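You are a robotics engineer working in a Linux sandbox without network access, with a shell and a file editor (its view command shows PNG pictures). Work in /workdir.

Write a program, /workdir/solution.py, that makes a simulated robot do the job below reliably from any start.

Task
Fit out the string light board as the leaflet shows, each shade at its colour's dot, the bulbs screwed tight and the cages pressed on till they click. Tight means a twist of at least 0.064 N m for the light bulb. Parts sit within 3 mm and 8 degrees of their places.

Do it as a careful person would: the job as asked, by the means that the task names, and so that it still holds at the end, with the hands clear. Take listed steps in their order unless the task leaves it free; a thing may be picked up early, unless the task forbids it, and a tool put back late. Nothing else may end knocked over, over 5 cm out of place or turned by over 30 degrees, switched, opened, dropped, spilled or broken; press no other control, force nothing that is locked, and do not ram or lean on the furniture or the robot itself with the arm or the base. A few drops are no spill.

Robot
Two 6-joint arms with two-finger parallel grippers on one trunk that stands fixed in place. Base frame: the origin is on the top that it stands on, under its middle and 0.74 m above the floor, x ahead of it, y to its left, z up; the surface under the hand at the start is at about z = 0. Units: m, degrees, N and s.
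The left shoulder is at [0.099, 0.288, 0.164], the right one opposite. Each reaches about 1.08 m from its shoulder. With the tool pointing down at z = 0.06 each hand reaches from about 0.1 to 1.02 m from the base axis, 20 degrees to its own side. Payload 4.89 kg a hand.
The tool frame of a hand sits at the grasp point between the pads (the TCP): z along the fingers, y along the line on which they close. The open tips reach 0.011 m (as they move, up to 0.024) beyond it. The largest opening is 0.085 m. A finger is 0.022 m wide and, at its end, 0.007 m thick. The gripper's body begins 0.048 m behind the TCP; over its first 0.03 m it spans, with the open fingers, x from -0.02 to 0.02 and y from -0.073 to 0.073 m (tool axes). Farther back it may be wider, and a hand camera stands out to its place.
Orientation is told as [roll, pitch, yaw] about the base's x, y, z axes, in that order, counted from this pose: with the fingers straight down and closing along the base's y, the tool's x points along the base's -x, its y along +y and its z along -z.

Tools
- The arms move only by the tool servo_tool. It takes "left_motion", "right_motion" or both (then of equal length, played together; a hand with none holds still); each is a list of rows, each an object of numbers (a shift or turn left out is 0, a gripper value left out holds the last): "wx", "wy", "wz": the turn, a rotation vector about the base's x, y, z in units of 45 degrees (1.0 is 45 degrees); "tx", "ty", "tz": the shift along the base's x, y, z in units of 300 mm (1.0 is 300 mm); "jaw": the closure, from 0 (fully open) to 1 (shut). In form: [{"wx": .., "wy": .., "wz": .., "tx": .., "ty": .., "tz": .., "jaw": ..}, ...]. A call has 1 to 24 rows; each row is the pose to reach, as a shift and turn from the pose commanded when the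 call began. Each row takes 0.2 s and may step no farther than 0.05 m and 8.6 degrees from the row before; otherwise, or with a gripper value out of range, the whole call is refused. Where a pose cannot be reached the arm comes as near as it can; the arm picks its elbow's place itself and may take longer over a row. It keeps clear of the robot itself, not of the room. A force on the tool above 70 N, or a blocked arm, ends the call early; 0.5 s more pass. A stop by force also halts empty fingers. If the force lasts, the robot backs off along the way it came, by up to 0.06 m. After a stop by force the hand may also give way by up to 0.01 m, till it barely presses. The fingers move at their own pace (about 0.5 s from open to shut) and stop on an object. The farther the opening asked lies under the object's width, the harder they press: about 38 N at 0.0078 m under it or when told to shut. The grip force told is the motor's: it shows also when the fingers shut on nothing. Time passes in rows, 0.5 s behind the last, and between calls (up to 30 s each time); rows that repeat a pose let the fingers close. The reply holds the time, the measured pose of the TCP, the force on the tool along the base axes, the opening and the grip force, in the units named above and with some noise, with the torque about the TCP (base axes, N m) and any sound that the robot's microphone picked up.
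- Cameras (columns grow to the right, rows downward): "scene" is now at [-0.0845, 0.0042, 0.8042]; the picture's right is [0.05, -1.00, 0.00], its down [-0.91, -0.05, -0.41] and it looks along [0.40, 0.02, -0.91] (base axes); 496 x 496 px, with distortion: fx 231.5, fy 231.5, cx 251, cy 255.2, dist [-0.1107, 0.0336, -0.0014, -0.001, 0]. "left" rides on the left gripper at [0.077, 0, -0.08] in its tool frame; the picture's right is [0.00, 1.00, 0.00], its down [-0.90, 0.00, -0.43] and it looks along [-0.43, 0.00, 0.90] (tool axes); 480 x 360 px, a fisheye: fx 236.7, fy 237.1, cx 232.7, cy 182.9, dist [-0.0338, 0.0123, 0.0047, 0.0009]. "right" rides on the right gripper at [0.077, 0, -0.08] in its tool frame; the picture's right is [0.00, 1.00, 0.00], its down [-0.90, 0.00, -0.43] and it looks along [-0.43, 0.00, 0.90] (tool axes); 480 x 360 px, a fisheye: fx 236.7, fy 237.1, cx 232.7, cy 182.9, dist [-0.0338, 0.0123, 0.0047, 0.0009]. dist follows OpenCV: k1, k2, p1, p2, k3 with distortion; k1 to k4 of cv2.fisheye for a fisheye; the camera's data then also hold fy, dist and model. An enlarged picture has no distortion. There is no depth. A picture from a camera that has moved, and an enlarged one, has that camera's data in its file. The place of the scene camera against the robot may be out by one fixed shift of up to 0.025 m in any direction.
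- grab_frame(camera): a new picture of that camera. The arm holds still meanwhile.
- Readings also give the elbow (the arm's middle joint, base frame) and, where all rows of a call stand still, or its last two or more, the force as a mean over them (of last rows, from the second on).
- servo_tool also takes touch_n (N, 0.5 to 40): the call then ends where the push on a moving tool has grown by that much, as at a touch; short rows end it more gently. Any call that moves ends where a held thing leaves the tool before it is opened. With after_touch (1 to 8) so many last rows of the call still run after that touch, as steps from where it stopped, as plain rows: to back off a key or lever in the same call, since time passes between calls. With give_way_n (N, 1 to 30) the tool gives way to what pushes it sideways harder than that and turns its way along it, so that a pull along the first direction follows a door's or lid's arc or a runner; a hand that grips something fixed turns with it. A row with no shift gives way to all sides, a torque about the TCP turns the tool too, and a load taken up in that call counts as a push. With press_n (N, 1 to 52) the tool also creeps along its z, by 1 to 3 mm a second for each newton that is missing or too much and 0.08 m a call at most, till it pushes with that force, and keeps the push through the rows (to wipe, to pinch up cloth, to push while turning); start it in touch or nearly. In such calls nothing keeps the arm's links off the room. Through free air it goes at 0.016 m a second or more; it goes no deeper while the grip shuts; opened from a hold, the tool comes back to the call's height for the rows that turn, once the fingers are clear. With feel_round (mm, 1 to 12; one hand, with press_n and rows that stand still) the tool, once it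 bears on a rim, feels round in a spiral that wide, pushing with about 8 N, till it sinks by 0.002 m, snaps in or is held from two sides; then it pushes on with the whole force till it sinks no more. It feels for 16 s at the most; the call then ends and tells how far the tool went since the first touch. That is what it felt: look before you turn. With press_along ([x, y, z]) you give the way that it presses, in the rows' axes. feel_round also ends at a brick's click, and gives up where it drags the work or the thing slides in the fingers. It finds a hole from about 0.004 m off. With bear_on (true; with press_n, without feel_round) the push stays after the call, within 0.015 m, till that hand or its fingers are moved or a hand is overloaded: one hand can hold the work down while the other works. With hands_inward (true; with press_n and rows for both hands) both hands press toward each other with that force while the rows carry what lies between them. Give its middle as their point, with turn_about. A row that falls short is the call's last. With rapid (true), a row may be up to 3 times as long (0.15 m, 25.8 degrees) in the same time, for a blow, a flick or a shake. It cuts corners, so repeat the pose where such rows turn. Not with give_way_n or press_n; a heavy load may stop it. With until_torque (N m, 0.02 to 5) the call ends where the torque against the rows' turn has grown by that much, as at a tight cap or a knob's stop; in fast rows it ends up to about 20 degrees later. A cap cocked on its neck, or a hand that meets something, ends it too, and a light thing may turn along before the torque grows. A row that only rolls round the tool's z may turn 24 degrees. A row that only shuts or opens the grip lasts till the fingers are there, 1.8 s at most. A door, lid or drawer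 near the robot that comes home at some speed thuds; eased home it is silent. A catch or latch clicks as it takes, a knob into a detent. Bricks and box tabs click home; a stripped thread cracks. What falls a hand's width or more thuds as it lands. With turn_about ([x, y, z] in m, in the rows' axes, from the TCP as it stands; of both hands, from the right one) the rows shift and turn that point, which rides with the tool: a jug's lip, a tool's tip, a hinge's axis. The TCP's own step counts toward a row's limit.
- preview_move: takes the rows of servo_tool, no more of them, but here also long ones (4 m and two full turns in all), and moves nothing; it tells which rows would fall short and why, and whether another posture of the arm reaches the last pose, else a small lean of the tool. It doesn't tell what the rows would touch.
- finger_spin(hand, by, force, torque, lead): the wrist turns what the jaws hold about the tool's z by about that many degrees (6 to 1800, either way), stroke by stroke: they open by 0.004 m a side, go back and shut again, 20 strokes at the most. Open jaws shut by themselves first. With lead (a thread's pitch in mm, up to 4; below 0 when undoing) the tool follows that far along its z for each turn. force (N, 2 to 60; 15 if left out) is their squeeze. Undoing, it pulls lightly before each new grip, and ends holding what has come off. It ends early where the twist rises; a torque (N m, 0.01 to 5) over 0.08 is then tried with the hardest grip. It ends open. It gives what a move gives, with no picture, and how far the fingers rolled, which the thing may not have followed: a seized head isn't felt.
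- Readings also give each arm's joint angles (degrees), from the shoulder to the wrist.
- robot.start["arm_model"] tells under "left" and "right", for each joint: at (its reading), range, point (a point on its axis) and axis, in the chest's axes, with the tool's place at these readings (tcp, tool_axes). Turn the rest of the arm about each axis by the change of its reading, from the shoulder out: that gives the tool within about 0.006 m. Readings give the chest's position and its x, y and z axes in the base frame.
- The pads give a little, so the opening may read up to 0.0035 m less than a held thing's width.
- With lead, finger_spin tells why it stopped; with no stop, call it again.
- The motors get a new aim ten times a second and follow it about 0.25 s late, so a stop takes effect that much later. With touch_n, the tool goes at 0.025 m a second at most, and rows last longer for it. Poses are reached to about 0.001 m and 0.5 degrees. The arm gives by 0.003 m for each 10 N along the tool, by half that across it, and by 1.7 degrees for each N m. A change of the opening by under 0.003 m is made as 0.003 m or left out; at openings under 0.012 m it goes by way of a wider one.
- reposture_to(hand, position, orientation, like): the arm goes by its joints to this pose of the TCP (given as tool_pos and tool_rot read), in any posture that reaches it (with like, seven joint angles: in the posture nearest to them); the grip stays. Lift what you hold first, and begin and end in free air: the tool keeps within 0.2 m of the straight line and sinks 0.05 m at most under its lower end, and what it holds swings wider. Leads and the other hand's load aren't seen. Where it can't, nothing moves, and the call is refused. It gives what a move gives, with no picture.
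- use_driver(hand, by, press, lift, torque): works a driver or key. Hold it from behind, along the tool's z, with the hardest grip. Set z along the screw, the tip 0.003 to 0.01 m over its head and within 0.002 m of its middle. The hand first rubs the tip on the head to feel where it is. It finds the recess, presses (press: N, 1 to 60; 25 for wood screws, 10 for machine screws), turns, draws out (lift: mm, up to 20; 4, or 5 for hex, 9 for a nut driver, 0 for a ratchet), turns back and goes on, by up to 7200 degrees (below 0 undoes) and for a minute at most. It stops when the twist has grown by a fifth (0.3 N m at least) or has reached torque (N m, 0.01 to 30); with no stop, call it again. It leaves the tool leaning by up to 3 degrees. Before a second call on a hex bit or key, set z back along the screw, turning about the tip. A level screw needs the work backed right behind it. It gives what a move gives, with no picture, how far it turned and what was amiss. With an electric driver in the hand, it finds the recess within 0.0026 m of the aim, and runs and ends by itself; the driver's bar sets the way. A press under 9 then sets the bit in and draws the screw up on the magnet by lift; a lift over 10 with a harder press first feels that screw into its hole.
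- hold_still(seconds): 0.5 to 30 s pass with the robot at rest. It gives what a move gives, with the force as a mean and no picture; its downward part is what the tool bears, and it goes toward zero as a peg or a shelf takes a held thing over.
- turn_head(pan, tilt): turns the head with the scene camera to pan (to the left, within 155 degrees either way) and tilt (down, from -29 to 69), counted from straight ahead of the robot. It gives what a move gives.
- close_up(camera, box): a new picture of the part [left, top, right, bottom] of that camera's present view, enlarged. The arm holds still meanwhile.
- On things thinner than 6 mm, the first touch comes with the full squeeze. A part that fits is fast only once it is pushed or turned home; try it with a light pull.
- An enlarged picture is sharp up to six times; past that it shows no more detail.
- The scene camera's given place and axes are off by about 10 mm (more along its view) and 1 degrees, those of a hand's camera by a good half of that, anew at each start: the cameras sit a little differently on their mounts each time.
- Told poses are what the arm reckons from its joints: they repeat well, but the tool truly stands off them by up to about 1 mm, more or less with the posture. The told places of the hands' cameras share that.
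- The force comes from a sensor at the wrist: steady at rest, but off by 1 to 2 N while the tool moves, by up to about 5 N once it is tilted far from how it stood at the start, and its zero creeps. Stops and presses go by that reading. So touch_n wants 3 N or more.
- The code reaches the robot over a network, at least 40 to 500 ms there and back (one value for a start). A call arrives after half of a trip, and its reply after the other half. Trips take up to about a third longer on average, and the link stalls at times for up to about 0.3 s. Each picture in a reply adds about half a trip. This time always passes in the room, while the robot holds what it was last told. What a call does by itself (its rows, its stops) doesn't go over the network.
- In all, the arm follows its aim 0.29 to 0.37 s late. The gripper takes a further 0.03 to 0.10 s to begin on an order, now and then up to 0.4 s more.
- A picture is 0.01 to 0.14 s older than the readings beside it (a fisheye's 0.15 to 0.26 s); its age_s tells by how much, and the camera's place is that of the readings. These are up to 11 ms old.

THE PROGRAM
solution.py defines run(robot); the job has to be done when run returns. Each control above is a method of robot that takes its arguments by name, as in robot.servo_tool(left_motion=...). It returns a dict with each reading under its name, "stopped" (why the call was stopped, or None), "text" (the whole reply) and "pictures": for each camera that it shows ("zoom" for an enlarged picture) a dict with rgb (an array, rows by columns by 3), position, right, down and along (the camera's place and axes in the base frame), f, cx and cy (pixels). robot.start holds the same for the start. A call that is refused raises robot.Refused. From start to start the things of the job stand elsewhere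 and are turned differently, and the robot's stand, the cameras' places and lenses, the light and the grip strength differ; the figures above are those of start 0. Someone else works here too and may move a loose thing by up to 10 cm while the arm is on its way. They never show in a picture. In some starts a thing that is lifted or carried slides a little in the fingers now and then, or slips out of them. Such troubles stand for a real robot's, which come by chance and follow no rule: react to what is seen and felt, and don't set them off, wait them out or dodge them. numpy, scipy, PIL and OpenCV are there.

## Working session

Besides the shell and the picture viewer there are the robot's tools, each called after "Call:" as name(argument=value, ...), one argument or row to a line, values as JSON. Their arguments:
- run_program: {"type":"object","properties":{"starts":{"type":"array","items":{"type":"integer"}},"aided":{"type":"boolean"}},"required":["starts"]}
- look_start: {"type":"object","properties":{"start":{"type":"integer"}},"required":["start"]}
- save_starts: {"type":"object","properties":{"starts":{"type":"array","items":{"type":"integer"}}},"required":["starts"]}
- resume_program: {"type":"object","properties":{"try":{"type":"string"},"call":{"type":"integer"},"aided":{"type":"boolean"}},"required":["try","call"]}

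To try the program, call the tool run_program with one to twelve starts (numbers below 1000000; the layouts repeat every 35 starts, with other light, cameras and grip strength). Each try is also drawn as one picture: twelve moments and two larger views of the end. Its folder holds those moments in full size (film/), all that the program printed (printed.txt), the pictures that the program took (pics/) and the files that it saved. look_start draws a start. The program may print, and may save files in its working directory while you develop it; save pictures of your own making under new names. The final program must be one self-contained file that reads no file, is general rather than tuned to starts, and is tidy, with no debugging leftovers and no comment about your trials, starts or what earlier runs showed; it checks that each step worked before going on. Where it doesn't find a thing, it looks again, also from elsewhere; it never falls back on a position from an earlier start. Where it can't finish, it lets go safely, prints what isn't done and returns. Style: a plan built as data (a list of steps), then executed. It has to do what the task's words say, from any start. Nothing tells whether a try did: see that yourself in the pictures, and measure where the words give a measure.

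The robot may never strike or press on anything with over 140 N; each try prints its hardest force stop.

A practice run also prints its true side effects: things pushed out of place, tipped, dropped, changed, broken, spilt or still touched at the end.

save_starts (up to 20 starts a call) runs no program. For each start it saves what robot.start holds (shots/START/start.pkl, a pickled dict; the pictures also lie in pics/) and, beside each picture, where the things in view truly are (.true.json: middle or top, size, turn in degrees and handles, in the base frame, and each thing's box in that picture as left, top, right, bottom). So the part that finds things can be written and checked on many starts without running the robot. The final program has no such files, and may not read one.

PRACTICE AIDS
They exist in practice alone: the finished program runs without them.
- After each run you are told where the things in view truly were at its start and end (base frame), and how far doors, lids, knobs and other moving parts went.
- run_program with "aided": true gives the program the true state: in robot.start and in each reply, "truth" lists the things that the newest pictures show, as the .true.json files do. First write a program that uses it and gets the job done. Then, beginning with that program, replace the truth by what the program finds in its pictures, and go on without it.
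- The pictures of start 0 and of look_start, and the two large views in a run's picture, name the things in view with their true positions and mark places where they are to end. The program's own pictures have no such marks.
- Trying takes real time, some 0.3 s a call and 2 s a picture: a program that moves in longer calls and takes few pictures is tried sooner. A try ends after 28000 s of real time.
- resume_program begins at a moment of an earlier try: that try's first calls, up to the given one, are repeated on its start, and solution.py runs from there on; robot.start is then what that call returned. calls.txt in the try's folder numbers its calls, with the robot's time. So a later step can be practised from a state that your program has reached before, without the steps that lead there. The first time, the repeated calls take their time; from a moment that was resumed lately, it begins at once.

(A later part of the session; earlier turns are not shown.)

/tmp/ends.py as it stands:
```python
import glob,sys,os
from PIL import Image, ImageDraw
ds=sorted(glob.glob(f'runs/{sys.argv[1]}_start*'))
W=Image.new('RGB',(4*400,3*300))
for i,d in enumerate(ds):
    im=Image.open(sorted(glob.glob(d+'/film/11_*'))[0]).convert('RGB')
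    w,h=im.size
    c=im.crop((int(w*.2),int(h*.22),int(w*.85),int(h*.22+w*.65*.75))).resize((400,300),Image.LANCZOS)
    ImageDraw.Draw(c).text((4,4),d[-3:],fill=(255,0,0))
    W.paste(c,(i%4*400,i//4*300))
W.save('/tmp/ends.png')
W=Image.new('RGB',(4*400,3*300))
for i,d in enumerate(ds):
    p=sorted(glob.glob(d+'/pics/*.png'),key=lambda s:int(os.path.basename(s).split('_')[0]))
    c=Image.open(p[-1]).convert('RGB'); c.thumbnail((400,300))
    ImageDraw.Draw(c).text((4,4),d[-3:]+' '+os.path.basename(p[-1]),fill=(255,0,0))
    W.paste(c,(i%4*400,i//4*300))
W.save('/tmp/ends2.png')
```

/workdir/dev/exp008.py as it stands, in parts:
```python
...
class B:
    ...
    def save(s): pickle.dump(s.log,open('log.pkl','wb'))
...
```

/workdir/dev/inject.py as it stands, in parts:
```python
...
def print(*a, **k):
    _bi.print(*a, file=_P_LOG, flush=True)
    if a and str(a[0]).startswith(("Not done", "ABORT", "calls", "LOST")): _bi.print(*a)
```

Call:
run_program(
  starts=[443,444,445,446,447,448,449,450,451,452,453,454],
)

```text
start 443: the program ran to its end; ended at 1513 s after 729 calls; force stops 0; side effects: none; picture: runs/053_start443/film.png
truly, at the start (base frame, m): light board middle [0.343, -0.098, 0.031], turned -88.0 degrees; sealing ring middle [0.242, 0.061, 0.004], turned -22.0 degrees; red shade middle [0.26, -0.411, 0.009], turned -143.0 degrees; sealing ring middle [0.224, -0.002, 0.004], turned -171.0 degrees; yellow shade middle [0.123, 0.087, 0.009], turned -37.0 degrees; sealing ring middle [0.258, -0.119, 0.004], turned -92.0 degrees; green shade middle [0.132, 0.252, 0.009], turned -2.0 degrees; sealing ring middle [0.152, 0.008, 0.004], turned 87.0 degrees; blue shade middle [0.137, -0.242, 0.009], turned -145.0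 degrees; sealing ring middle [0.229, -0.209, 0.004], turned -74.0 degrees; pink shade middle [0.291, 0.331, 0.009], turned 15.0 degrees; light bulb middle [0.472, 0.004, 0.044], turned -86.0 degrees; bulb cage middle [0.339, 0.234, 0.025], turned -82.0 degrees; light bulb middle [0.476, -0.054, 0.044], turned -86.0 degrees; bulb cage middle [0.399, 0.334, 0.025], turned -84.0 degrees; light bulb middle [0.479, -0.112, 0.044], turned -86.0 degrees
truly, at the end (base frame, m): light board middle [0.352, -0.096, 0.031], turned -89.0 degrees; sealing ring middle [0.351, -0.004, 0.049], turned -22.0 degrees; red shade middle [0.35, 0.074, 0.062], turned -103.0 degrees; sealing ring middle [0.35, 0.074, 0.049], turned -22.0 degrees; yellow shade middle [0.35, -0.003, 0.062], turned -38.0 degrees; sealing ring middle [0.352, -0.083, 0.049], turned -89.0 degrees; green shade middle [0.351, -0.082, 0.062], turned 7.0 degrees; sealing ring middle [0.353, -0.238, 0.049], turned 134.0 degrees; blue shade middle [0.352, -0.159, 0.062], turned -164.0 degrees; sealing ring middle [0.352, -0.161, 0.049], turned -79.0 degrees; pink shade middle [0.353, -0.238, 0.062], turned 77.0 degrees; light bulb middle [0.351, -0.004, 0.08], turned -9.0 degrees; bulb cage middle [0.353, -0.238, 0.095], turned -2.0 degrees; light bulb middle [0.352, -0.082, 0.08], turned -150.0 degrees; bulb cage middle [0.352, -0.159, 0.095], turned -5.0 degrees; light bulb middle [0.352, -0.16, 0.08], turned -86.0 degrees
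The board is fitted out.

start 444: the program ran to its end; ended at 1549 s after 764 calls; force stops 0; side effects: none; picture: runs/053_start444/film.png
truly, at the start (base frame, m): light board middle [0.37, -0.02, 0.031], turned -90.0 degrees; sealing ring middle [0.271, 0.084, 0.004], turned -6.0 degrees; red shade middle [0.19, -0.328, 0.009], turned -92.0 degrees; sealing ring middle [0.189, -0.022, 0.004], turned 132.0 degrees; yellow shade middle [0.259, 0.204, 0.009], turned -57.0 degrees; sealing ring middle [0.276, -0.014, 0.004], turned -139.0 degrees; green shade middle [0.147, 0.309, 0.009], turned -77.0 degrees; sealing ring middle [0.214, -0.097, 0.004], turned 108.0 degrees; blue shade middle [0.242, -0.23, 0.009], turned -83.0 degrees; sealing ring middle [0.156, -0.11, 0.004], turned 169.0 degrees; pink shade middle [0.303, 0.401, 0.009], turned -99.0 degrees; light bulb middle [0.477, 0.177, 0.018], turned 70.0 degrees; bulb cage middle [0.351, 0.277, 0.038], turned -73.0 degrees; light bulb middle [0.481, 0.031, 0.044], turned -91.0 degrees; bulb cage middle [0.414, 0.383, 0.025], turned -43.0 degrees; light bulb middle [0.479, -0.027, 0.044], turned -91.0 degrees
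truly, at the end (base frame, m): light board middle [0.37, -0.019, 0.031], turned -90.0 degrees; sealing ring middle [0.371, 0.15, 0.049], turned 171.0 degrees; red shade middle [0.371, 0.151, 0.062], turned -122.0 degrees; sealing ring middle [0.37, -0.161, 0.049], turned 135.0 degrees; yellow shade middle [0.371, 0.073, 0.062], turned -57.0 degrees; sealing ring middle [0.371, 0.073, 0.049], turned -127.0 degrees; green shade middle [0.37, -0.005, 0.062], turned -173.0 degrees; sealing ring middle [0.371, -0.006, 0.049], turned 90.0 degrees; blue shade middle [0.371, -0.083, 0.062], turned -143.0 degrees; sealing ring middle [0.37, -0.083, 0.049], turned 171.0 degrees; pink shade middle [0.37, -0.162, 0.062], turned -101.0 degrees; light bulb middle [0.37, -0.161, 0.08], turned 145.0 degrees; bulb cage middle [0.371, 0.151, 0.095], turned -74.0 degrees; light bulb middle [0.371, 0.151, 0.08], turned -12.0 degrees; bulb cage middle [0.371, 0.073, 0.095], turned 176.0 degrees; light bulb middle [0.371, 0.073, 0.08], turned -162.0 degrees
put_on: the fingers didn't find the ring
put_on: the ring is not where it was seen
The board is fitted out.

start 445: the program ran to its end; ended at 1545 s after 747 calls; force stops 0; side effects: none; picture: runs/053_start445/film.png
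truly, at the start (base frame, m): light board middle [0.363, -0.092, 0.031], turned -91.0 degrees; sealing ring middle [0.265, 0.068, 0.004], turned -45.0 degrees; red shade middle [0.276, -0.487, 0.009], turned 164.0 degrees; sealing ring middle [0.125, -0.046, 0.004], turned 13.0 degrees; yellow shade middle [0.144, 0.049, 0.009], turned -174.0 degrees; sealing ring middle [0.216, -0.033, 0.004], turned 138.0 degrees; green shade middle [0.101, 0.243, 0.009], turned 126.0 degrees; sealing ring middle [0.248, -0.255, 0.004], turned 129.0 degrees; blue shade middle [0.269, -0.347, 0.009], turned 178.0 degrees; sealing ring middle [0.278, -0.112, 0.004], turned -125.0 degrees; pink shade middle [0.268, 0.321, 0.009], turned -146.0 degrees; light bulb middle [0.454, 0.044, 0.044], turned -87.0 degrees; bulb cage middle [0.362, 0.226, 0.025], turned -66.0 degrees; light bulb middle [0.458, -0.014, 0.044], turned -87.0 degrees; bulb cage middle [0.379, 0.385, 0.025], turned -71.0 degrees; light bulb middle [0.461, -0.072, 0.044], turned -87.0 degrees
truly, at the end (base frame, m): light board middle [0.357, -0.09, 0.031], turned -91.0 degrees; sealing ring middle [0.36, 0.08, 0.049], turned 130.0 degrees; red shade middle [0.36, 0.079, 0.062], turned -128.0 degrees; sealing ring middle [0.353, -0.232, 0.049], turned 0.0 degrees; yellow shade middle [0.359, 0.002, 0.062], turned -153.0 degrees; sealing ring middle [0.36, 0.002, 0.049], turned 132.0 degrees; green shade middle [0.356, -0.076, 0.062], turned 145.0 degrees; sealing ring middle [0.355, -0.153, 0.049], turned 134.0 degrees; blue shade middle [0.355, -0.154, 0.062], turned 97.0 degrees; sealing ring middle [0.357, -0.078, 0.049], turned -135.0 degrees; pink shade middle [0.354, -0.232, 0.062], turned -47.0 degrees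; light bulb middle [0.354, -0.232, 0.08], turned -88.0 degrees; bulb cage middle [0.359, 0.002, 0.095], turned 149.0 degrees; light bulb middle [0.355, -0.154, 0.08], turned -22.0 degrees; bulb cage middle [0.354, -0.232, 0.095], turned 178.0 degrees; light bulb middle [0.359, 0.002, 0.08], turned -22.0 degrees
The board is fitted out.

start 446: the program ran to its end; ended at 1544 s after 777 calls; force stops 0; side effects: none; picture: runs/053_start446/film.png
truly, at the start (base frame, m): light board middle [0.37, 0.03, 0.031], turned -90.0 degrees; sealing ring middle [0.268, 0.177, 0.004], turned -90.0 degrees; red shade middle [0.202, -0.368, 0.009], turned 122.0 degrees; sealing ring middle [0.277, 0.099, 0.004], turned -72.0 degrees; yellow shade middle [0.162, 0.245, 0.009], turned 117.0 degrees; sealing ring middle [0.202, -0.065, 0.004], turned -89.0 degrees; green shade middle [0.194, 0.343, 0.009], turned 10.0 degrees; sealing ring middle [0.282, 0.027, 0.004], turned -154.0 degrees; blue shade middle [0.165, -0.186, 0.009], turned 117.0 degrees; sealing ring middle [0.278, -0.066, 0.004], turned -101.0 degrees; pink shade middle [0.297, 0.411, 0.009], turned -91.0 degrees; light bulb middle [0.447, 0.194, 0.018], turned -52.0 degrees; bulb cage middle [0.458, 0.386, 0.025], turned 68.0 degrees; light bulb middle [0.479, 0.085, 0.044], turned -90.0 degrees; bulb cage middle [0.459, 0.503, 0.025], turned 8.0 degrees; light bulb middle [0.479, 0.027, 0.044], turned -90.0 degrees
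truly, at the end (base frame, m): light board middle [0.372, 0.033, 0.031], turned -90.0 degrees; sealing ring middle [0.373, 0.204, 0.049], turned 92.0 degrees; red shade middle [0.374, 0.203, 0.062], turned -108.0 degrees; sealing ring middle [0.373, 0.124, 0.049], turned -75.0 degrees; yellow shade middle [0.373, 0.125, 0.062], turned -113.0 degrees; green shade middle [0.373, 0.047, 0.062], turned -109.0 degrees; sealing ring middle [0.373, 0.047, 0.049], turned -165.0 degrees; blue shade middle [0.371, -0.031, 0.062], turned 15.0 degrees; sealing ring middle [0.372, -0.032, 0.049], turned -85.0 degrees; pink shade middle [0.371, -0.109, 0.062], turned -1.0 degrees; light bulb middle [0.373, 0.125, 0.08], turned -6.0 degrees; bulb cage middle [0.373, 0.047, 0.095], turned 179.0 degrees; light bulb middle [0.372, 0.047, 0.08], turned -20.0 degrees; bulb cage middle [0.371, -0.109, 0.095], turned -179.0 degrees; light bulb middle [0.372, -0.031, 0.08], turned -20.0 degrees; bulb cage middle [0.374, 0.203, 0.095], turned -2.0 degrees
The board is fitted out.

start 447: the program ran to its end; ended at 1655 s after 783 calls; force stops 0; side effects: none; picture: runs/053_start447/film.png
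truly, at the start (base frame, m): light board middle [0.37, -0.07, 0.031], turned -90.0 degrees; sealing ring middle [0.267, 0.069, 0.004], turned -89.0 degrees; red shade middle [0.392, -0.491, 0.009], turned -2.0 degrees; sealing ring middle [0.234, 0.003, 0.004], turned -86.0 degrees; yellow shade middle [0.184, 0.071, 0.009], turned -95.0 degrees; sealing ring middle [0.239, -0.067, 0.004], turned -69.0 degrees; green shade middle [0.165, 0.235, 0.009], turned -28.0 degrees; sealing ring middle [0.255, -0.163, 0.004], turned -95.0 degrees; blue shade middle [0.077, -0.177, 0.009], turned 9.0 degrees; sealing ring middle [0.233, -0.24, 0.004], turned 154.0 degrees; pink shade middle [0.16, 0.332, 0.009], turned 104.0 degrees; light bulb middle [0.481, 0.078, 0.044], turned -87.0 degrees; bulb cage middle [0.513, 0.329, 0.025], turned 6.0 degrees; light bulb middle [0.484, 0.02, 0.044], turned -87.0 degrees; bulb cage middle [0.348, 0.306, 0.025], turned 19.0 degrees; light bulb middle [0.487, -0.038, 0.044], turned -87.0 degrees
truly, at the end (base frame, m): light board middle [0.381, -0.067, 0.031], turned -91.0 degrees; sealing ring middle [0.383, 0.102, 0.049], turned 90.0 degrees; red shade middle [0.383, 0.103, 0.062], turned 58.0 degrees; sealing ring middle [0.382, 0.025, 0.049], turned -55.0 degrees; yellow shade middle [0.382, 0.025, 0.062], turned -96.0 degrees; sealing ring middle [0.38, -0.131, 0.049], turned -68.0 degrees; green shade middle [0.381, -0.053, 0.062], turned -29.0 degrees; sealing ring middle [0.381, -0.052, 0.049], turned -91.0 degrees; blue shade middle [0.38, -0.131, 0.062], turned -50.0 degrees; sealing ring middle [0.379, -0.209, 0.049], turned 89.0 degrees; pink shade middle [0.378, -0.209, 0.062], turned -46.0 degrees; light bulb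 middle [0.38, -0.131, 0.08], turned -87.0 degrees; bulb cage middle [0.383, 0.103, 0.095], turned 148.0 degrees; light bulb middle [0.381, -0.053, 0.08], turned -15.0 degrees; bulb cage middle [0.381, -0.053, 0.095], turned 140.0 degrees; light bulb middle [0.382, 0.025, 0.08], turned -11.0 degrees
put_on: the fingers didn't find the ring
put_on: the ring is not where it was seen
The board is fitted out.

start 448: the program ran to its end; ended at 1402 s after 752 calls; force stops 0; side effects: none; picture: runs/053_start448/film.png
truly, at the start (base frame, m): light board middle [0.339, -0.118, 0.031], turned -90.0 degrees; sealing ring middle [0.236, 0.075, 0.004], turned 126.0 degrees; red shade middle [0.33, -0.531, 0.009], turned 162.0 degrees; sealing ring middle [0.259, -0.118, 0.004], turned -101.0 degrees; yellow shade middle [0.1, 0.06, 0.009], turned 103.0 degrees; sealing ring middle [0.233, -0.014, 0.004], turned -127.0 degrees; green shade middle [0.276, 0.283, 0.009], turned 98.0 degrees; sealing ring middle [0.16, -0.115, 0.004], turned -105.0 degrees; blue shade middle [0.302, -0.421, 0.009], turned 32.0 degrees; sealing ring middle [0.235, -0.186, 0.004], turned -148.0 degrees; pink shade middle [0.176, 0.308, 0.009], turned -96.0 degrees; light bulb middle [0.46, -0.02, 0.044], turned -89.0 degrees; bulb cage middle [0.355, 0.232, 0.038], turned -98.0 degrees; light bulb middle [0.461, -0.078, 0.044], turned -89.0 degrees; bulb cage middle [0.397, 0.352, 0.025], turned 161.0 degrees; light bulb middle [0.463, -0.136, 0.044], turned -89.0 degrees
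truly, at the end (base frame, m): light board middle [0.33, -0.121, 0.031], turned -90.0 degrees; sealing ring middle [0.33, -0.027, 0.049], turned 132.0 degrees; red shade middle [0.329, 0.049, 0.062], turned -137.0 degrees; sealing ring middle [0.33, -0.185, 0.049], turned -102.0 degrees; yellow shade middle [0.33, -0.028, 0.062], turned 103.0 degrees; sealing ring middle [0.33, 0.051, 0.049], turned 46.0 degrees; green shade middle [0.329, -0.107, 0.062], turned 98.0 degrees; sealing ring middle [0.33, -0.107, 0.049], turned -112.0 degrees; blue shade middle [0.33, -0.185, 0.062], turned 42.0 degrees; sealing ring middle [0.33, -0.262, 0.049], turned -154.0 degrees; pink shade middle [0.33, -0.262, 0.062], turned 165.0 degrees; light bulb middle [0.33, -0.029, 0.08], turned -18.0 degrees; bulb cage middle [0.329, 0.049, 0.095], turned 163.0 degrees; light bulb middle [0.33, -0.107, 0.08], turned -13.0 degrees; bulb cage middle [0.33, -0.028, 0.095], turned -1.0 degrees; light bulb middle [0.33, -0.185, 0.08], turned -159.0 degrees
The board is fitted out.

start 449: the program ran to its end; ended at 2895 s after 1348 calls; force stops 0; side effects: none; picture: runs/053_start449/film.png
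truly, at the start (base frame, m): light board middle [0.37, -0.47, 0.031], turned -90.0 degrees; sealing ring middle [0.179, -0.357, 0.004], turned 38.0 degrees; red shade middle [0.226, -0.78, 0.009], turned -107.0 degrees; sealing ring middle [0.229, -0.436, 0.004], turned -67.0 degrees; yellow shade middle [0.137, -0.27, 0.009], turned 17.0 degrees; sealing ring middle [0.188, -0.505, 0.004], turned 156.0 degrees; green shade middle [0.186, -0.1, 0.009], turned -176.0 degrees; sealing ring middle [0.251, -0.535, 0.004], turned -66.0 degrees; blue shade middle [0.114, -0.69, 0.009], turned 77.0 degrees; sealing ring middle [0.157, -0.575, 0.004], turned 23.0 degrees; pink shade middle [0.143, -0.002, 0.009], turned 171.0 degrees; light bulb middle [0.463, -0.258, 0.019], turned 3.0 degrees; bulb cage middle [0.286, -0.162, 0.038], turned -68.0 degrees; light bulb middle [0.48, -0.412, 0.044], turned -90.0 degrees; bulb cage middle [0.387, -0.045, 0.025], turned 126.0 degrees; light bulb middle [0.48, -0.47, 0.044], turned -90.0 degrees
truly, at the end (base frame, m): light board middle [0.371, -0.468, 0.031], turned -90.0 degrees; sealing ring middle [0.37, -0.61, 0.049], turned 20.0 degrees; red shade middle [0.372, -0.298, 0.062], turned -106.0 degrees; yellow shade middle [0.371, -0.376, 0.062], turned -38.0 degrees; green shade middle [0.371, -0.454, 0.062], turned -170.0 degrees; blue shade middle [0.371, -0.532, 0.062], turned 105.0 degrees; pink shade middle [0.371, -0.61, 0.062], turned 30.0 degrees; light bulb middle [0.21, 0.087, 0.019], turned -180.0 degrees; bulb cage middle [0.372, -0.298, 0.095], turned -9.0 degrees; light bulb middle [0.372, -0.376, 0.08], turned -17.0 degrees; bulb cage middle [0.371, -0.454, 0.095], turned 8.0 degrees; light bulb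 middle [0.371, -0.454, 0.08], turned -86.0 degrees; bulb cage middle [0.371, -0.376, 0.095], turned -99.0 degrees; light bulb middle [0.373, -0.298, 0.08], turned -162.0 degrees; bulb cage middle [0.368, -0.863, 0.025], turned 25.0 degrees; light bulb middle [0.371, -0.532, 0.08], turned -40.0 degrees
put_on: the ring had to be moved to where it can be taken well
put_on: the bulb had to be moved to where it can be taken well
put_on: no way to pass the part to the other hand
put_on: the part is not in the fingers as it was taken
put_on: the part is not in the fingers as it was taken
put_on: the part is not in the fingers as it was taken
put_on: the bulb is not where it was seen
put_on: the right arm can't make way
put_on: the right arm can't make way
put_on: no bulb is to be seen
put_on: no bulb is to be seen
put_on: no bulb is to be seen
put_on: no bulb is to be seen
put_on: no bulb is to be seen
put_on: no bulb is to be seen
put_on: no bulb is to be seen
put_on: no bulb is to be seen
put_on: the cage had to be moved to where it can be taken well
Not done: put_on the bulb at the pink dot
Not done: tighten the bulb at the pink dot
Not done: put_on the cage at the pink dot
Not done: press the cage at the pink dot

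start 450: the program ran to its end; ended at 1763 s after 782 calls; force stops 0; side effects: none; picture: runs/053_start450/film.png
truly, at the start (base frame, m): light board middle [0.353, -0.057, 0.031], turned -90.0 degrees; sealing ring middle [0.276, -0.024, 0.004], turned -83.0 degrees; sealing ring middle [0.141, 0.004, 0.004], turned 133.0 degrees; yellow shade middle [0.258, 0.137, 0.009], turned -84.0 degrees; sealing ring middle [0.146, -0.101, 0.004], turned 92.0 degrees; green shade middle [0.188, 0.26, 0.009], turned -62.0 degrees; sealing ring middle [0.235, -0.127, 0.004], turned 35.0 degrees; blue shade middle [0.24, -0.298, 0.009], turned -98.0 degrees; sealing ring middle [0.244, -0.193, 0.004], turned -100.0 degrees; pink shade middle [0.173, 0.354, 0.009], turned -119.0 degrees; light bulb middle [0.466, 0.057, 0.044], turned -94.0 degrees; bulb cage middle [0.3, 0.236, 0.025], turned -143.0 degrees; light bulb middle [0.463, -0.001, 0.044], turned -94.0 degrees; bulb cage middle [0.325, 0.337, 0.025], turned 2.0 degrees; light bulb middle [0.459, -0.059, 0.044], turned -94.0 degrees; bulb cage middle [0.484, 0.179, 0.025], turned 7.0 degrees
truly, at the end (base frame, m): light board middle [0.373, -0.049, 0.031], turned -91.0 degrees; sealing ring middle [0.377, 0.121, 0.049], turned 88.0 degrees; red shade middle [0.377, 0.121, 0.062], turned 16.0 degrees; sealing ring middle [0.369, -0.191, 0.049], turned -91.0 degrees; yellow shade middle [0.375, 0.043, 0.062], turned -105.0 degrees; sealing ring middle [0.375, 0.042, 0.049], turned 87.0 degrees; green shade middle [0.374, -0.035, 0.062], turned 27.0 degrees; sealing ring middle [0.373, -0.035, 0.049], turned 85.0 degrees; blue shade middle [0.372, -0.114, 0.062], turned 162.0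 degrees; sealing ring middle [0.373, -0.113, 0.049], turned -99.0 degrees; pink shade middle [0.37, -0.191, 0.062], turned 102.0 degrees; light bulb middle [0.374, -0.035, 0.08], turned -93.0 degrees; bulb cage middle [0.374, -0.035, 0.095], turned -111.0 degrees; light bulb middle [0.375, 0.043, 0.08], turned -165.0 degrees; bulb cage middle [0.372, -0.114, 0.095], turned 149.0 degrees; light bulb middle [0.372, -0.113, 0.08], turned -22.0 degrees
The board is fitted out.

start 451: the program ran to its end; ended at 1563 s after 763 calls; force stops 0; side effects: none; picture: runs/053_start451/film.png
truly, at the start (base frame, m): light board middle [0.37, -0.07, 0.031], turned -90.0 degrees; sealing ring middle [0.201, 0.022, 0.004], turned 178.0 degrees; red shade middle [0.306, -0.475, 0.009], turned -161.0 degrees; sealing ring middle [0.276, -0.037, 0.004], turned -84.0 degrees; yellow shade middle [0.188, 0.151, 0.009], turned 150.0 degrees; sealing ring middle [0.267, -0.117, 0.004], turned -90.0 degrees; green shade middle [0.178, 0.25, 0.009], turned 86.0 degrees; sealing ring middle [0.183, -0.154, 0.004], turned 110.0 degrees; blue shade middle [0.191, -0.291, 0.009], turned 112.0 degrees; sealing ring middle [0.271, -0.177, 0.004], turned -80.0 degrees; pink shade middle [0.188, 0.366, 0.009], turned 67.0 degrees; light bulb middle [0.461, 0.165, 0.018], turned -178.0 degrees; bulb cage middle [0.281, 0.248, 0.038], turned -119.0 degrees; light bulb middle [0.476, 0.019, 0.044], turned -86.0 degrees; bulb cage middle [0.511, 0.322, 0.025], turned 106.0 degrees; light bulb middle [0.48, -0.039, 0.044], turned -86.0 degrees
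truly, at the end (base frame, m): light board middle [0.371, -0.07, 0.031], turned -90.0 degrees; sealing ring middle [0.372, 0.1, 0.049], turned -27.0 degrees; red shade middle [0.372, 0.1, 0.062], turned -162.0 degrees; sealing ring middle [0.371, 0.023, 0.049], turned -86.0 degrees; yellow shade middle [0.371, 0.022, 0.062], turned 150.0 degrees; sealing ring middle [0.371, -0.212, 0.049], turned -88.0 degrees; green shade middle [0.371, -0.056, 0.062], turned 85.0 degrees; sealing ring middle [0.371, -0.056, 0.049], turned 106.0 degrees; blue shade middle [0.372, -0.135, 0.062], turned 121.0 degrees; sealing ring middle [0.371, -0.134, 0.049], turned -21.0 degrees; pink shade middle [0.37, -0.212, 0.062], turned -109.0 degrees; light bulb middle [0.371, -0.134, 0.08], turned -36.0 degrees; bulb cage middle [0.372, 0.1, 0.095], turned -120.0 degrees; light bulb middle [0.371, -0.056, 0.08], turned -86.0 degrees; bulb cage middle [0.371, -0.056, 0.095], turned 1.0 degrees; light bulb middle [0.372, 0.022, 0.08], turned -26.0 degrees
The board is fitted out.

start 452: the program ran to its end; ended at 1818 s after 760 calls; force stops 0; side effects: none; picture: runs/053_start452/film.png
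truly, at the start (base frame, m): light board middle [0.37, -0.17, 0.031], turned -90.0 degrees; sealing ring middle [0.259, -0.064, 0.004], turned 18.0 degrees; red shade middle [0.271, -0.492, 0.009], turned -59.0 degrees; sealing ring middle [0.273, -0.188, 0.004], turned 23.0 degrees; yellow shade middle [0.12, -0.077, 0.009], turned -27.0 degrees; sealing ring middle [0.19, -0.166, 0.004], turned 34.0 degrees; green shade middle [0.19, 0.145, 0.009], turned 75.0 degrees; sealing ring middle [0.177, -0.233, 0.004], turned 79.0 degrees; blue shade middle [0.2, -0.377, 0.009], turned 16.0 degrees; sealing ring middle [0.176, -0.299, 0.004], turned 105.0 degrees; pink shade middle [0.135, 0.267, 0.009], turned 39.0 degrees; light bulb middle [0.487, 0.007, 0.019], turned -25.0 degrees; bulb cage middle [0.317, 0.162, 0.025], turned -103.0 degrees; light bulb middle [0.48, -0.112, 0.044], turned -90.0 degrees; bulb cage middle [0.426, 0.206, 0.025], turned 60.0 degrees; light bulb middle [0.48, -0.17, 0.044], turned -90.0 degrees
truly, at the end (base frame, m): light board middle [0.371, -0.167, 0.031], turned -90.0 degrees; sealing ring middle [0.37, 0.002, 0.049], turned -176.0 degrees; red shade middle [0.37, 0.003, 0.062], turned -38.0 degrees; sealing ring middle [0.371, -0.076, 0.049], turned 22.0 degrees; yellow shade middle [0.37, -0.075, 0.062], turned -27.0 degrees; sealing ring middle [0.371, -0.155, 0.049], turned -1.0 degrees; green shade middle [0.371, -0.153, 0.062], turned 75.0 degrees; sealing ring middle [0.371, -0.232, 0.049], turned 133.0 degrees; blue shade middle [0.37, -0.231, 0.062], turned -5.0 degrees; pink shade middle [0.37, -0.309, 0.062], turned -43.0 degrees; light bulb middle [0.371, -0.309, 0.08], turned -71.0 degrees; bulb cage middle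 [0.37, -0.309, 0.095], turned 1.0 degrees; light bulb middle [0.371, -0.075, 0.08], turned -18.0 degrees; bulb cage middle [0.37, -0.231, 0.095], turned 150.0 degrees; light bulb middle [0.371, -0.153, 0.08], turned -89.0 degrees; bulb cage middle [0.371, -0.153, 0.095], turned 2.0 degrees
put_on: the left arm can't make way
put_on: the left arm can't make way
put_on: the bulb had to be moved to where it can be taken well
The board is fitted out.

start 453: the program ran to its end; ended at 1790 s after 745 calls; force stops 0; side effects: none; picture: runs/053_start453/film.png
truly, at the start (base frame, m): light board middle [0.37, -0.07, 0.031], turned -90.0 degrees; sealing ring middle [0.29, 0.138, 0.004], turned -89.0 degrees; red shade middle [0.22, -0.395, 0.009], turned -36.0 degrees; sealing ring middle [0.225, 0.046, 0.004], turned 134.0 degrees; yellow shade middle [0.204, 0.144, 0.009], turned -31.0 degrees; sealing ring middle [0.2, -0.136, 0.004], turned 63.0 degrees; green shade middle [0.23, 0.237, 0.009], turned -103.0 degrees; sealing ring middle [0.272, -0.119, 0.004], turned -73.0 degrees; blue shade middle [0.219, -0.301, 0.009], turned -86.0 degrees; sealing ring middle [0.235, -0.209, 0.004], turned -104.0 degrees; pink shade middle [0.177, 0.354, 0.009], turned 135.0 degrees; light bulb middle [0.462, 0.097, 0.044], turned -85.0 degrees; bulb cage middle [0.351, 0.275, 0.038], turned -99.0 degrees; light bulb middle [0.466, 0.039, 0.044], turned -85.0 degrees; bulb cage middle [0.423, 0.369, 0.025], turned 47.0 degrees; light bulb middle [0.471, -0.019, 0.044], turned -85.0 degrees
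truly, at the end (base frame, m): light board middle [0.372, -0.068, 0.031], turned -90.0 degrees; sealing ring middle [0.373, 0.022, 0.049], turned -90.0 degrees; red shade middle [0.373, 0.101, 0.062], turned -37.0 degrees; sealing ring middle [0.375, 0.101, 0.049], turned -45.0 degrees; yellow shade middle [0.372, 0.024, 0.062], turned -31.0 degrees; sealing ring middle [0.372, -0.055, 0.049], turned 67.0 degrees; green shade middle [0.372, -0.054, 0.062], turned -104.0 degrees; sealing ring middle [0.371, -0.21, 0.049], turned -68.0 degrees; blue shade middle [0.371, -0.132, 0.062], turned -166.0 degrees; sealing ring middle [0.371, -0.132, 0.049], turned -113.0 degrees; pink shade middle [0.37, -0.21, 0.062], turned -36.0 degrees; light bulb middle [0.372, -0.132, 0.08], turned -85.0 degrees; bulb cage middle [0.373, 0.101, 0.095], turned -99.0 degrees; light bulb middle [0.372, -0.054, 0.08], turned -151.0 degrees; bulb cage middle [0.372, 0.024, 0.095], turned 179.0 degrees; light bulb middle [0.373, 0.024, 0.08], turned -15.0 degrees
put_on: the fingers didn't find the ring
put_on: the ring is not where it was seen
The board is fitted out.

start 454: the program ran to its end; ended at 1478 s after 722 calls; force stops 0; side effects: none; picture: runs/053_start454/film.png
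truly, at the start (base frame, m): light board middle [0.37, -0.07, 0.031], turned -90.0 degrees; sealing ring middle [0.284, 0.086, 0.004], turned -169.0 degrees; red shade middle [0.206, -0.397, 0.009], turned 95.0 degrees; sealing ring middle [0.178, -0.004, 0.004], turned -169.0 degrees; yellow shade middle [0.144, 0.073, 0.009], turned -88.0 degrees; sealing ring middle [0.252, -0.142, 0.004], turned -141.0 degrees; green shade middle [0.104, 0.226, 0.009], turned -118.0 degrees; sealing ring middle [0.181, -0.111, 0.004], turned -92.0 degrees; blue shade middle [0.138, -0.199, 0.009], turned -61.0 degrees; sealing ring middle [0.267, -0.208, 0.004], turned -124.0 degrees; pink shade middle [0.35, 0.373, 0.009], turned -175.0 degrees; light bulb middle [0.476, 0.109, 0.019], turned 10.0 degrees; bulb cage middle [0.276, 0.269, 0.025], turned -64.0 degrees; light bulb middle [0.46, -0.02, 0.044], turned -90.0 degrees; bulb cage middle [0.434, 0.371, 0.025], turned 111.0 degrees; light bulb middle [0.46, -0.078, 0.044], turned -90.0 degrees
truly, at the end (base frame, m): light board middle [0.368, -0.07, 0.031], turned -90.0 degrees; sealing ring middle [0.367, 0.1, 0.049], turned -1.0 degrees; red shade middle [0.367, 0.1, 0.062], turned -136.0 degrees; sealing ring middle [0.367, -0.057, 0.049], turned -136.0 degrees; yellow shade middle [0.367, 0.023, 0.062], turned -87.0 degrees; sealing ring middle [0.368, -0.133, 0.049], turned -87.0 degrees; green shade middle [0.368, -0.056, 0.062], turned 2.0 degrees; sealing ring middle [0.368, 0.022, 0.049], turned -89.0 degrees; blue shade middle [0.368, -0.133, 0.062], turned -121.0 degrees; sealing ring middle [0.367, -0.213, 0.049], turned -133.0 degrees; pink shade middle [0.368, -0.212, 0.062], turned 156.0 degrees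; light bulb middle [0.368, -0.212, 0.08], turned 135.0 degrees; bulb cage middle [0.368, -0.212, 0.095], turned 28.0 degrees; light bulb middle [0.368, 0.022, 0.08], turned -19.0 degrees; bulb cage middle [0.368, -0.133, 0.095], turned 1.0 degrees; light bulb middle [0.368, -0.056, 0.08], turned -162.0 degrees
The board is fitted out.
```

```bash
cd /workdir; python /tmp/ends.py 053; grep -n "def find_parts" -A42 src/d_find.py; grep -n "AREA" src/*.py | head -20; grep -n "def grid" -A8 src/*.py
```

```text
289:def find_parts(views, centre, shape, ignore, anyhow):
290-    """The poses that parts of a shape may have as (score, pose); none inside the solids to be ignored."""
291-    pixel = 0.003
292-    points = grid(centre, AREA_HALF, pixel, 0.8 * shape.half_length)
293-    width = int(1.7 * shape.radius / pixel) | 1
294-    blobs = cv2.blur(plan_map(views, shape.colour, points), (width, width))
295-    blobs[distances(points, ignore) < 0] = 0
296-    found = []
297-    for _ in range(30):
298-        _, best, _, (column, row) = cv2.minMaxLoc(blobs)
299-        if best < (0.12 if shape is RING else 0.25):
300-            break
301-        seed = points[row, column]
302-        cv2.circle(blobs, (column, row), int((shape.radius + 0.008) / pixel), 0, -1)
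303-        steep = best_views(views, seed)
304-        if steep:
305-            found += match_resting(steep, shape, seed, anyhow, 0.024)
306-    return [(score, pose) for score, pose in found if score > 0.15 and distances(pose[:3, 3], ignore) > 0]
307-
308-
309-def find_clutter(views, centre, known):
310-    """Boxes round whatever else stands on the table."""
311-    pixel, height = 0.004, 0.07
312-    points = grid(centre, AREA_HALF, pixel, 0.008)
313-    like = plan_map(views, "anything", points, 2)
314-    glare = np.minimum(cv2.morphologyEx(like, cv2.MORPH_OPEN, np.ones((13, 13))), 0.5)
315-    taken = (like > 0.5 + 0.7 * glare) & (distances(points, known) > 0.02)
316-    taken = cv2.morphologyEx(taken.astype(np.uint8), cv2.MORPH_OPEN, np.ones((3, 3)))
317-    boxes = []
318-    for contour in cv2.findContours(taken, cv2.RETR_EXTERNAL, cv2.CHAIN_APPROX_SIMPLE)[0]:
319-        middle, size, yaw = cv2.minAreaRect(contour)
320-        pose = shift(*(points[0, 0, :2] + pixel * np.array(middle)), height / 2) @ turn(z=yaw)
321-        boxes.append(Solid(pose, (*(pixel * np.array(size) / 2), height / 2), pixel))
322-    return boxes
323-
324-
src/d_find.py:3:AREA_X, AREA_HALF = 0.33, (0.34, 0.72)    # the part of the table that is searched
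src/d_find.py:292:    points = grid(centre, AREA_HALF, pixel, 0.8 * shape.half_length)
src/d_find.py:312:    points = grid(centre, AREA_HALF, pixel, 0.008)
src/f_bench.py:23:        self.centre = (AREA_X, 0.0)    # of the area to search
src/g_job.py:41:        self.bench.centre, self.rig.sidelines = (AREA_X, aside), placed(shift(y=aside), SIDELINES)
src/c_view.py:115:def grid(centre, half, pixel, height):
src/c_view.py-116-    """Points on a level plane; rows run along y and columns along x."""
src/c_view.py-117-    steps = np.round(np.broadcast_to(half, 2) / pixel).astype(int)
src/c_view.py-118-    x, y = np.meshgrid(*(centre[k] + pixel * np.arange(-steps[k], steps[k] + 1) for k in (0, 1)))
src/c_view.py-119-    return np.stack([x, y, np.full(x.shape, height)], axis=-1)
src/c_view.py-120-
src/c_view.py-121-
src/c_view.py-122-# ---------------------------------------------------------------- shapes
src/c_view.py-123-
```

View /tmp/ends.png

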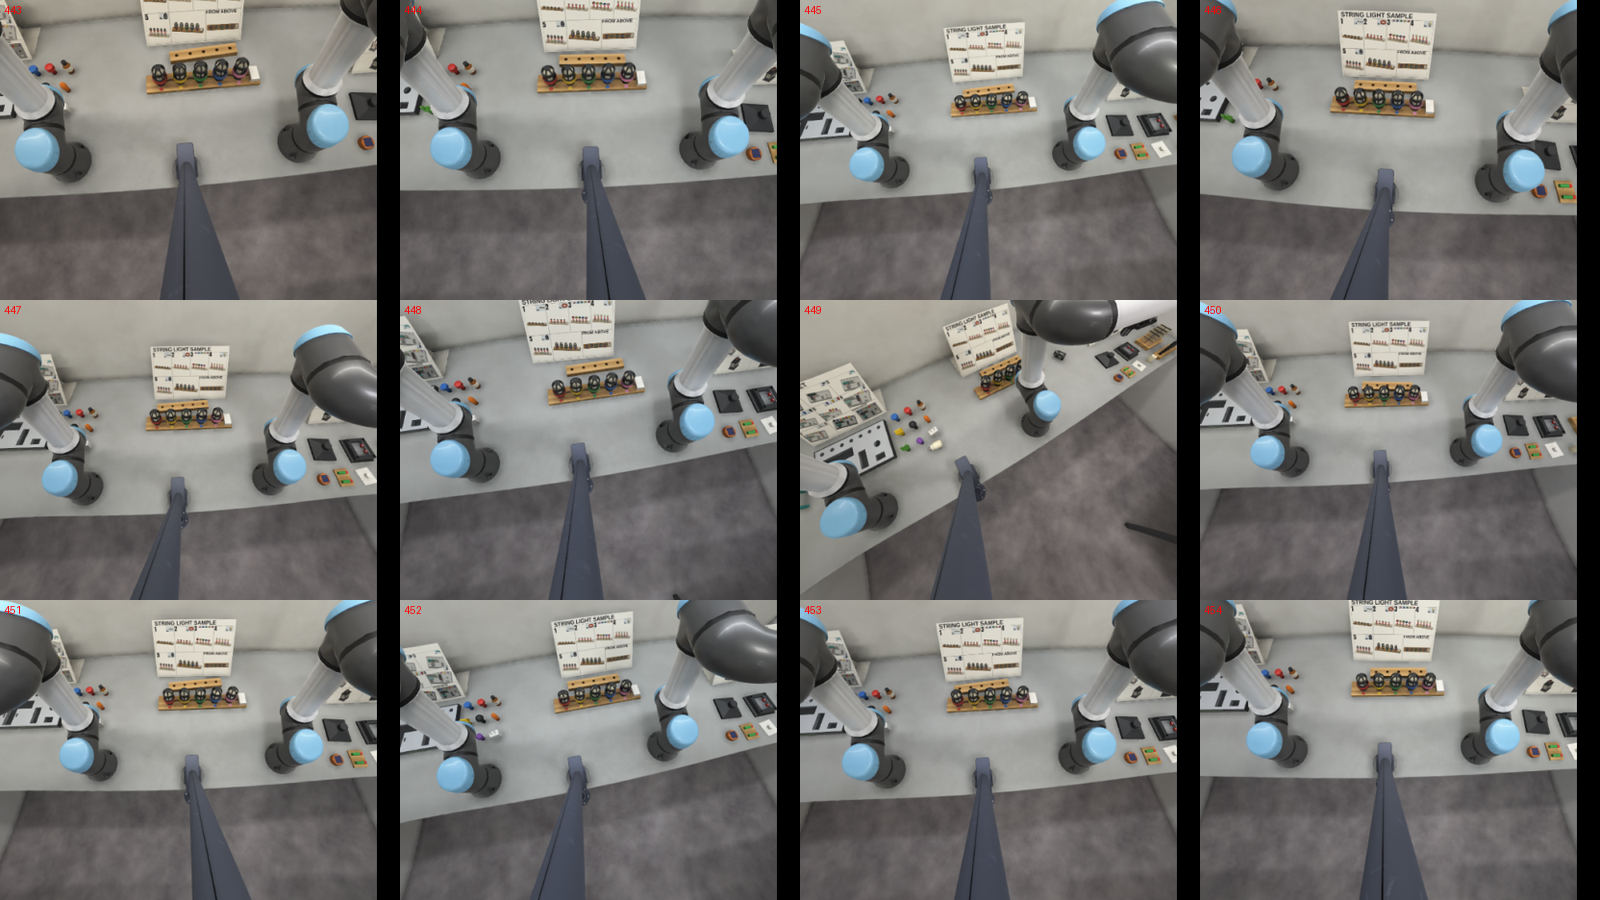

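View /workdir/runs/053_start449/film.png

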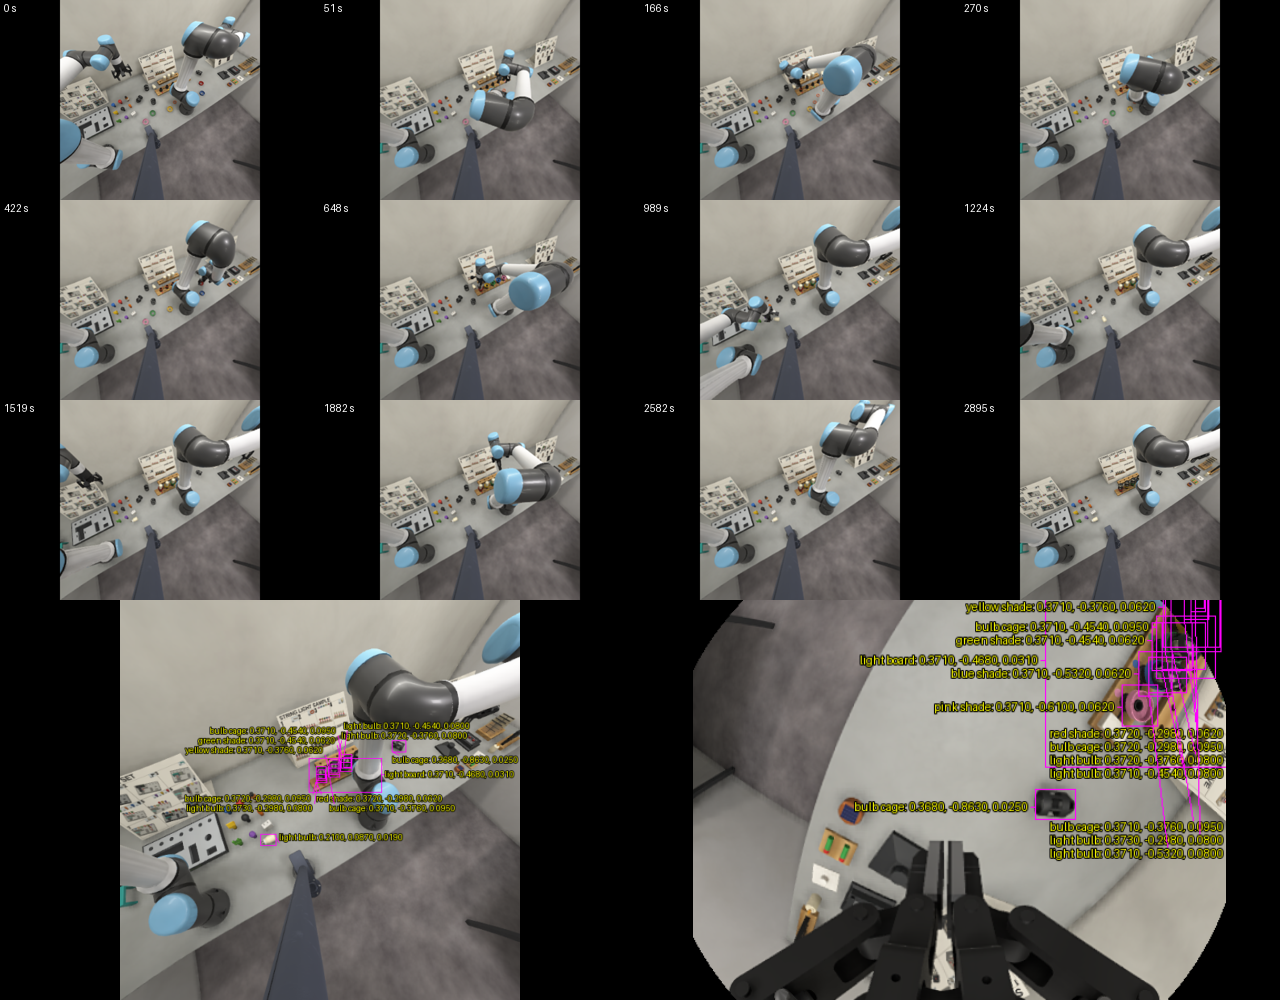

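```bash
cd /workdir; cat > /tmp/p449.py <<'E'
import glob,os,json
from PIL import Image, ImageDraw
d='runs/053_start449'
calls=[l.split() for l in open(d+'/calls.txt')]
pc=[(int(c[0]),float(c[1]),c[3]) for c in calls if c[3] in('close_up','grab_frame')]
p=sorted(glob.glob(d+'/pics/*.png'),key=lambda s:int(os.path.basename(s).split('_')[0]))
z=[q for q in p if 'zoom' in q]; zc=[c for c in pc if c[2]=='close_up']
print(len(z),len(zc))
sel=[(q,c) for q,c in zip(z,zc) if 880<c[1]<2300]
print([(c[0],c[1]) for q,c in sel])
sel=sel[-24:]
W=Image.new('RGB',(6*260,4*260))
for i,(q,c) in enumerate(sel):
    im=Image.open(q).convert('RGB'); im.thumbnail((260,260)); ImageDraw.Draw(im).text((4,4),f'{c[0]} {c[1]:.0f}s {os.path.basename(q)}',fill=(255,0,0)); W.paste(im,(i%6*260,i//6*260))
W.save('/tmp/m.png')
E
python /tmp/p449.py
```

```text
109 109
[(475, 882.6), (477, 886.0), (493, 930.1), (501, 946.9), (510, 972.7), (514, 985.9), (515, 986.6), (516, 987.1), (518, 989.1), (525, 1001.1), (536, 1035.6), (544, 1052.8), (545, 1053.0), (581, 1120.9), (585, 1135.8), (592, 1151.7), (601, 1175.8), (605, 1189.4), (606, 1189.8), (608, 1191.7), (615, 1204.1), (624, 1230.4), (628, 1244.4), (635, 1256.4), (644, 1282.7), (648, 1296.9), (699, 1416.0), (704, 1433.1), (705, 1433.6), (707, 1436.0), (714, 1449.1), (770, 1581.0), (819, 1697.2), (869, 1808.3), (918, 1921.6), (968, 2036.7), (1017, 2151.2)]
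```

View /tmp/m.png

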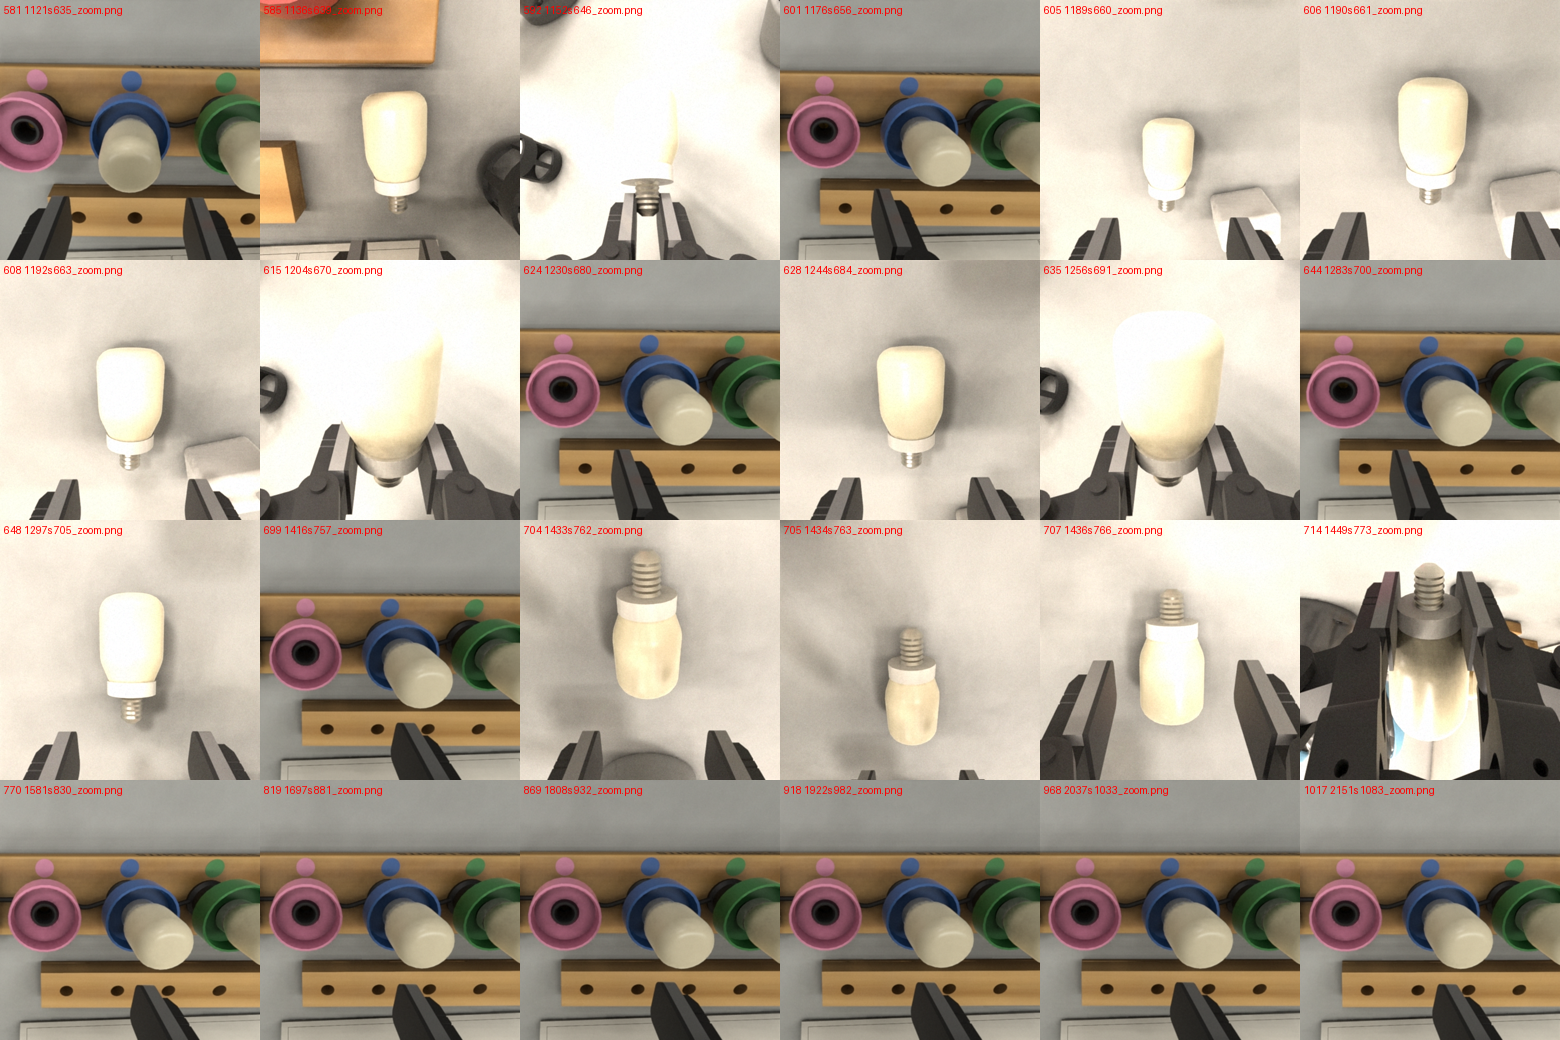

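```bash
cd /workdir; cmp solution.py runs/053_start454/solution.py && cmp solution.py runs/052_start421/solution.py && echo "identical to the tried file"; grep -l "fitted out" runs/05[23]_start*/printed.txt | wc -l; grep -c "left the tool" runs/05[23]_start*/printed.txt | grep -v ":0"
```

```text
identical to the tried file
23
runs/052_start426/printed.txt:1
runs/052_start436/printed.txt:1
```

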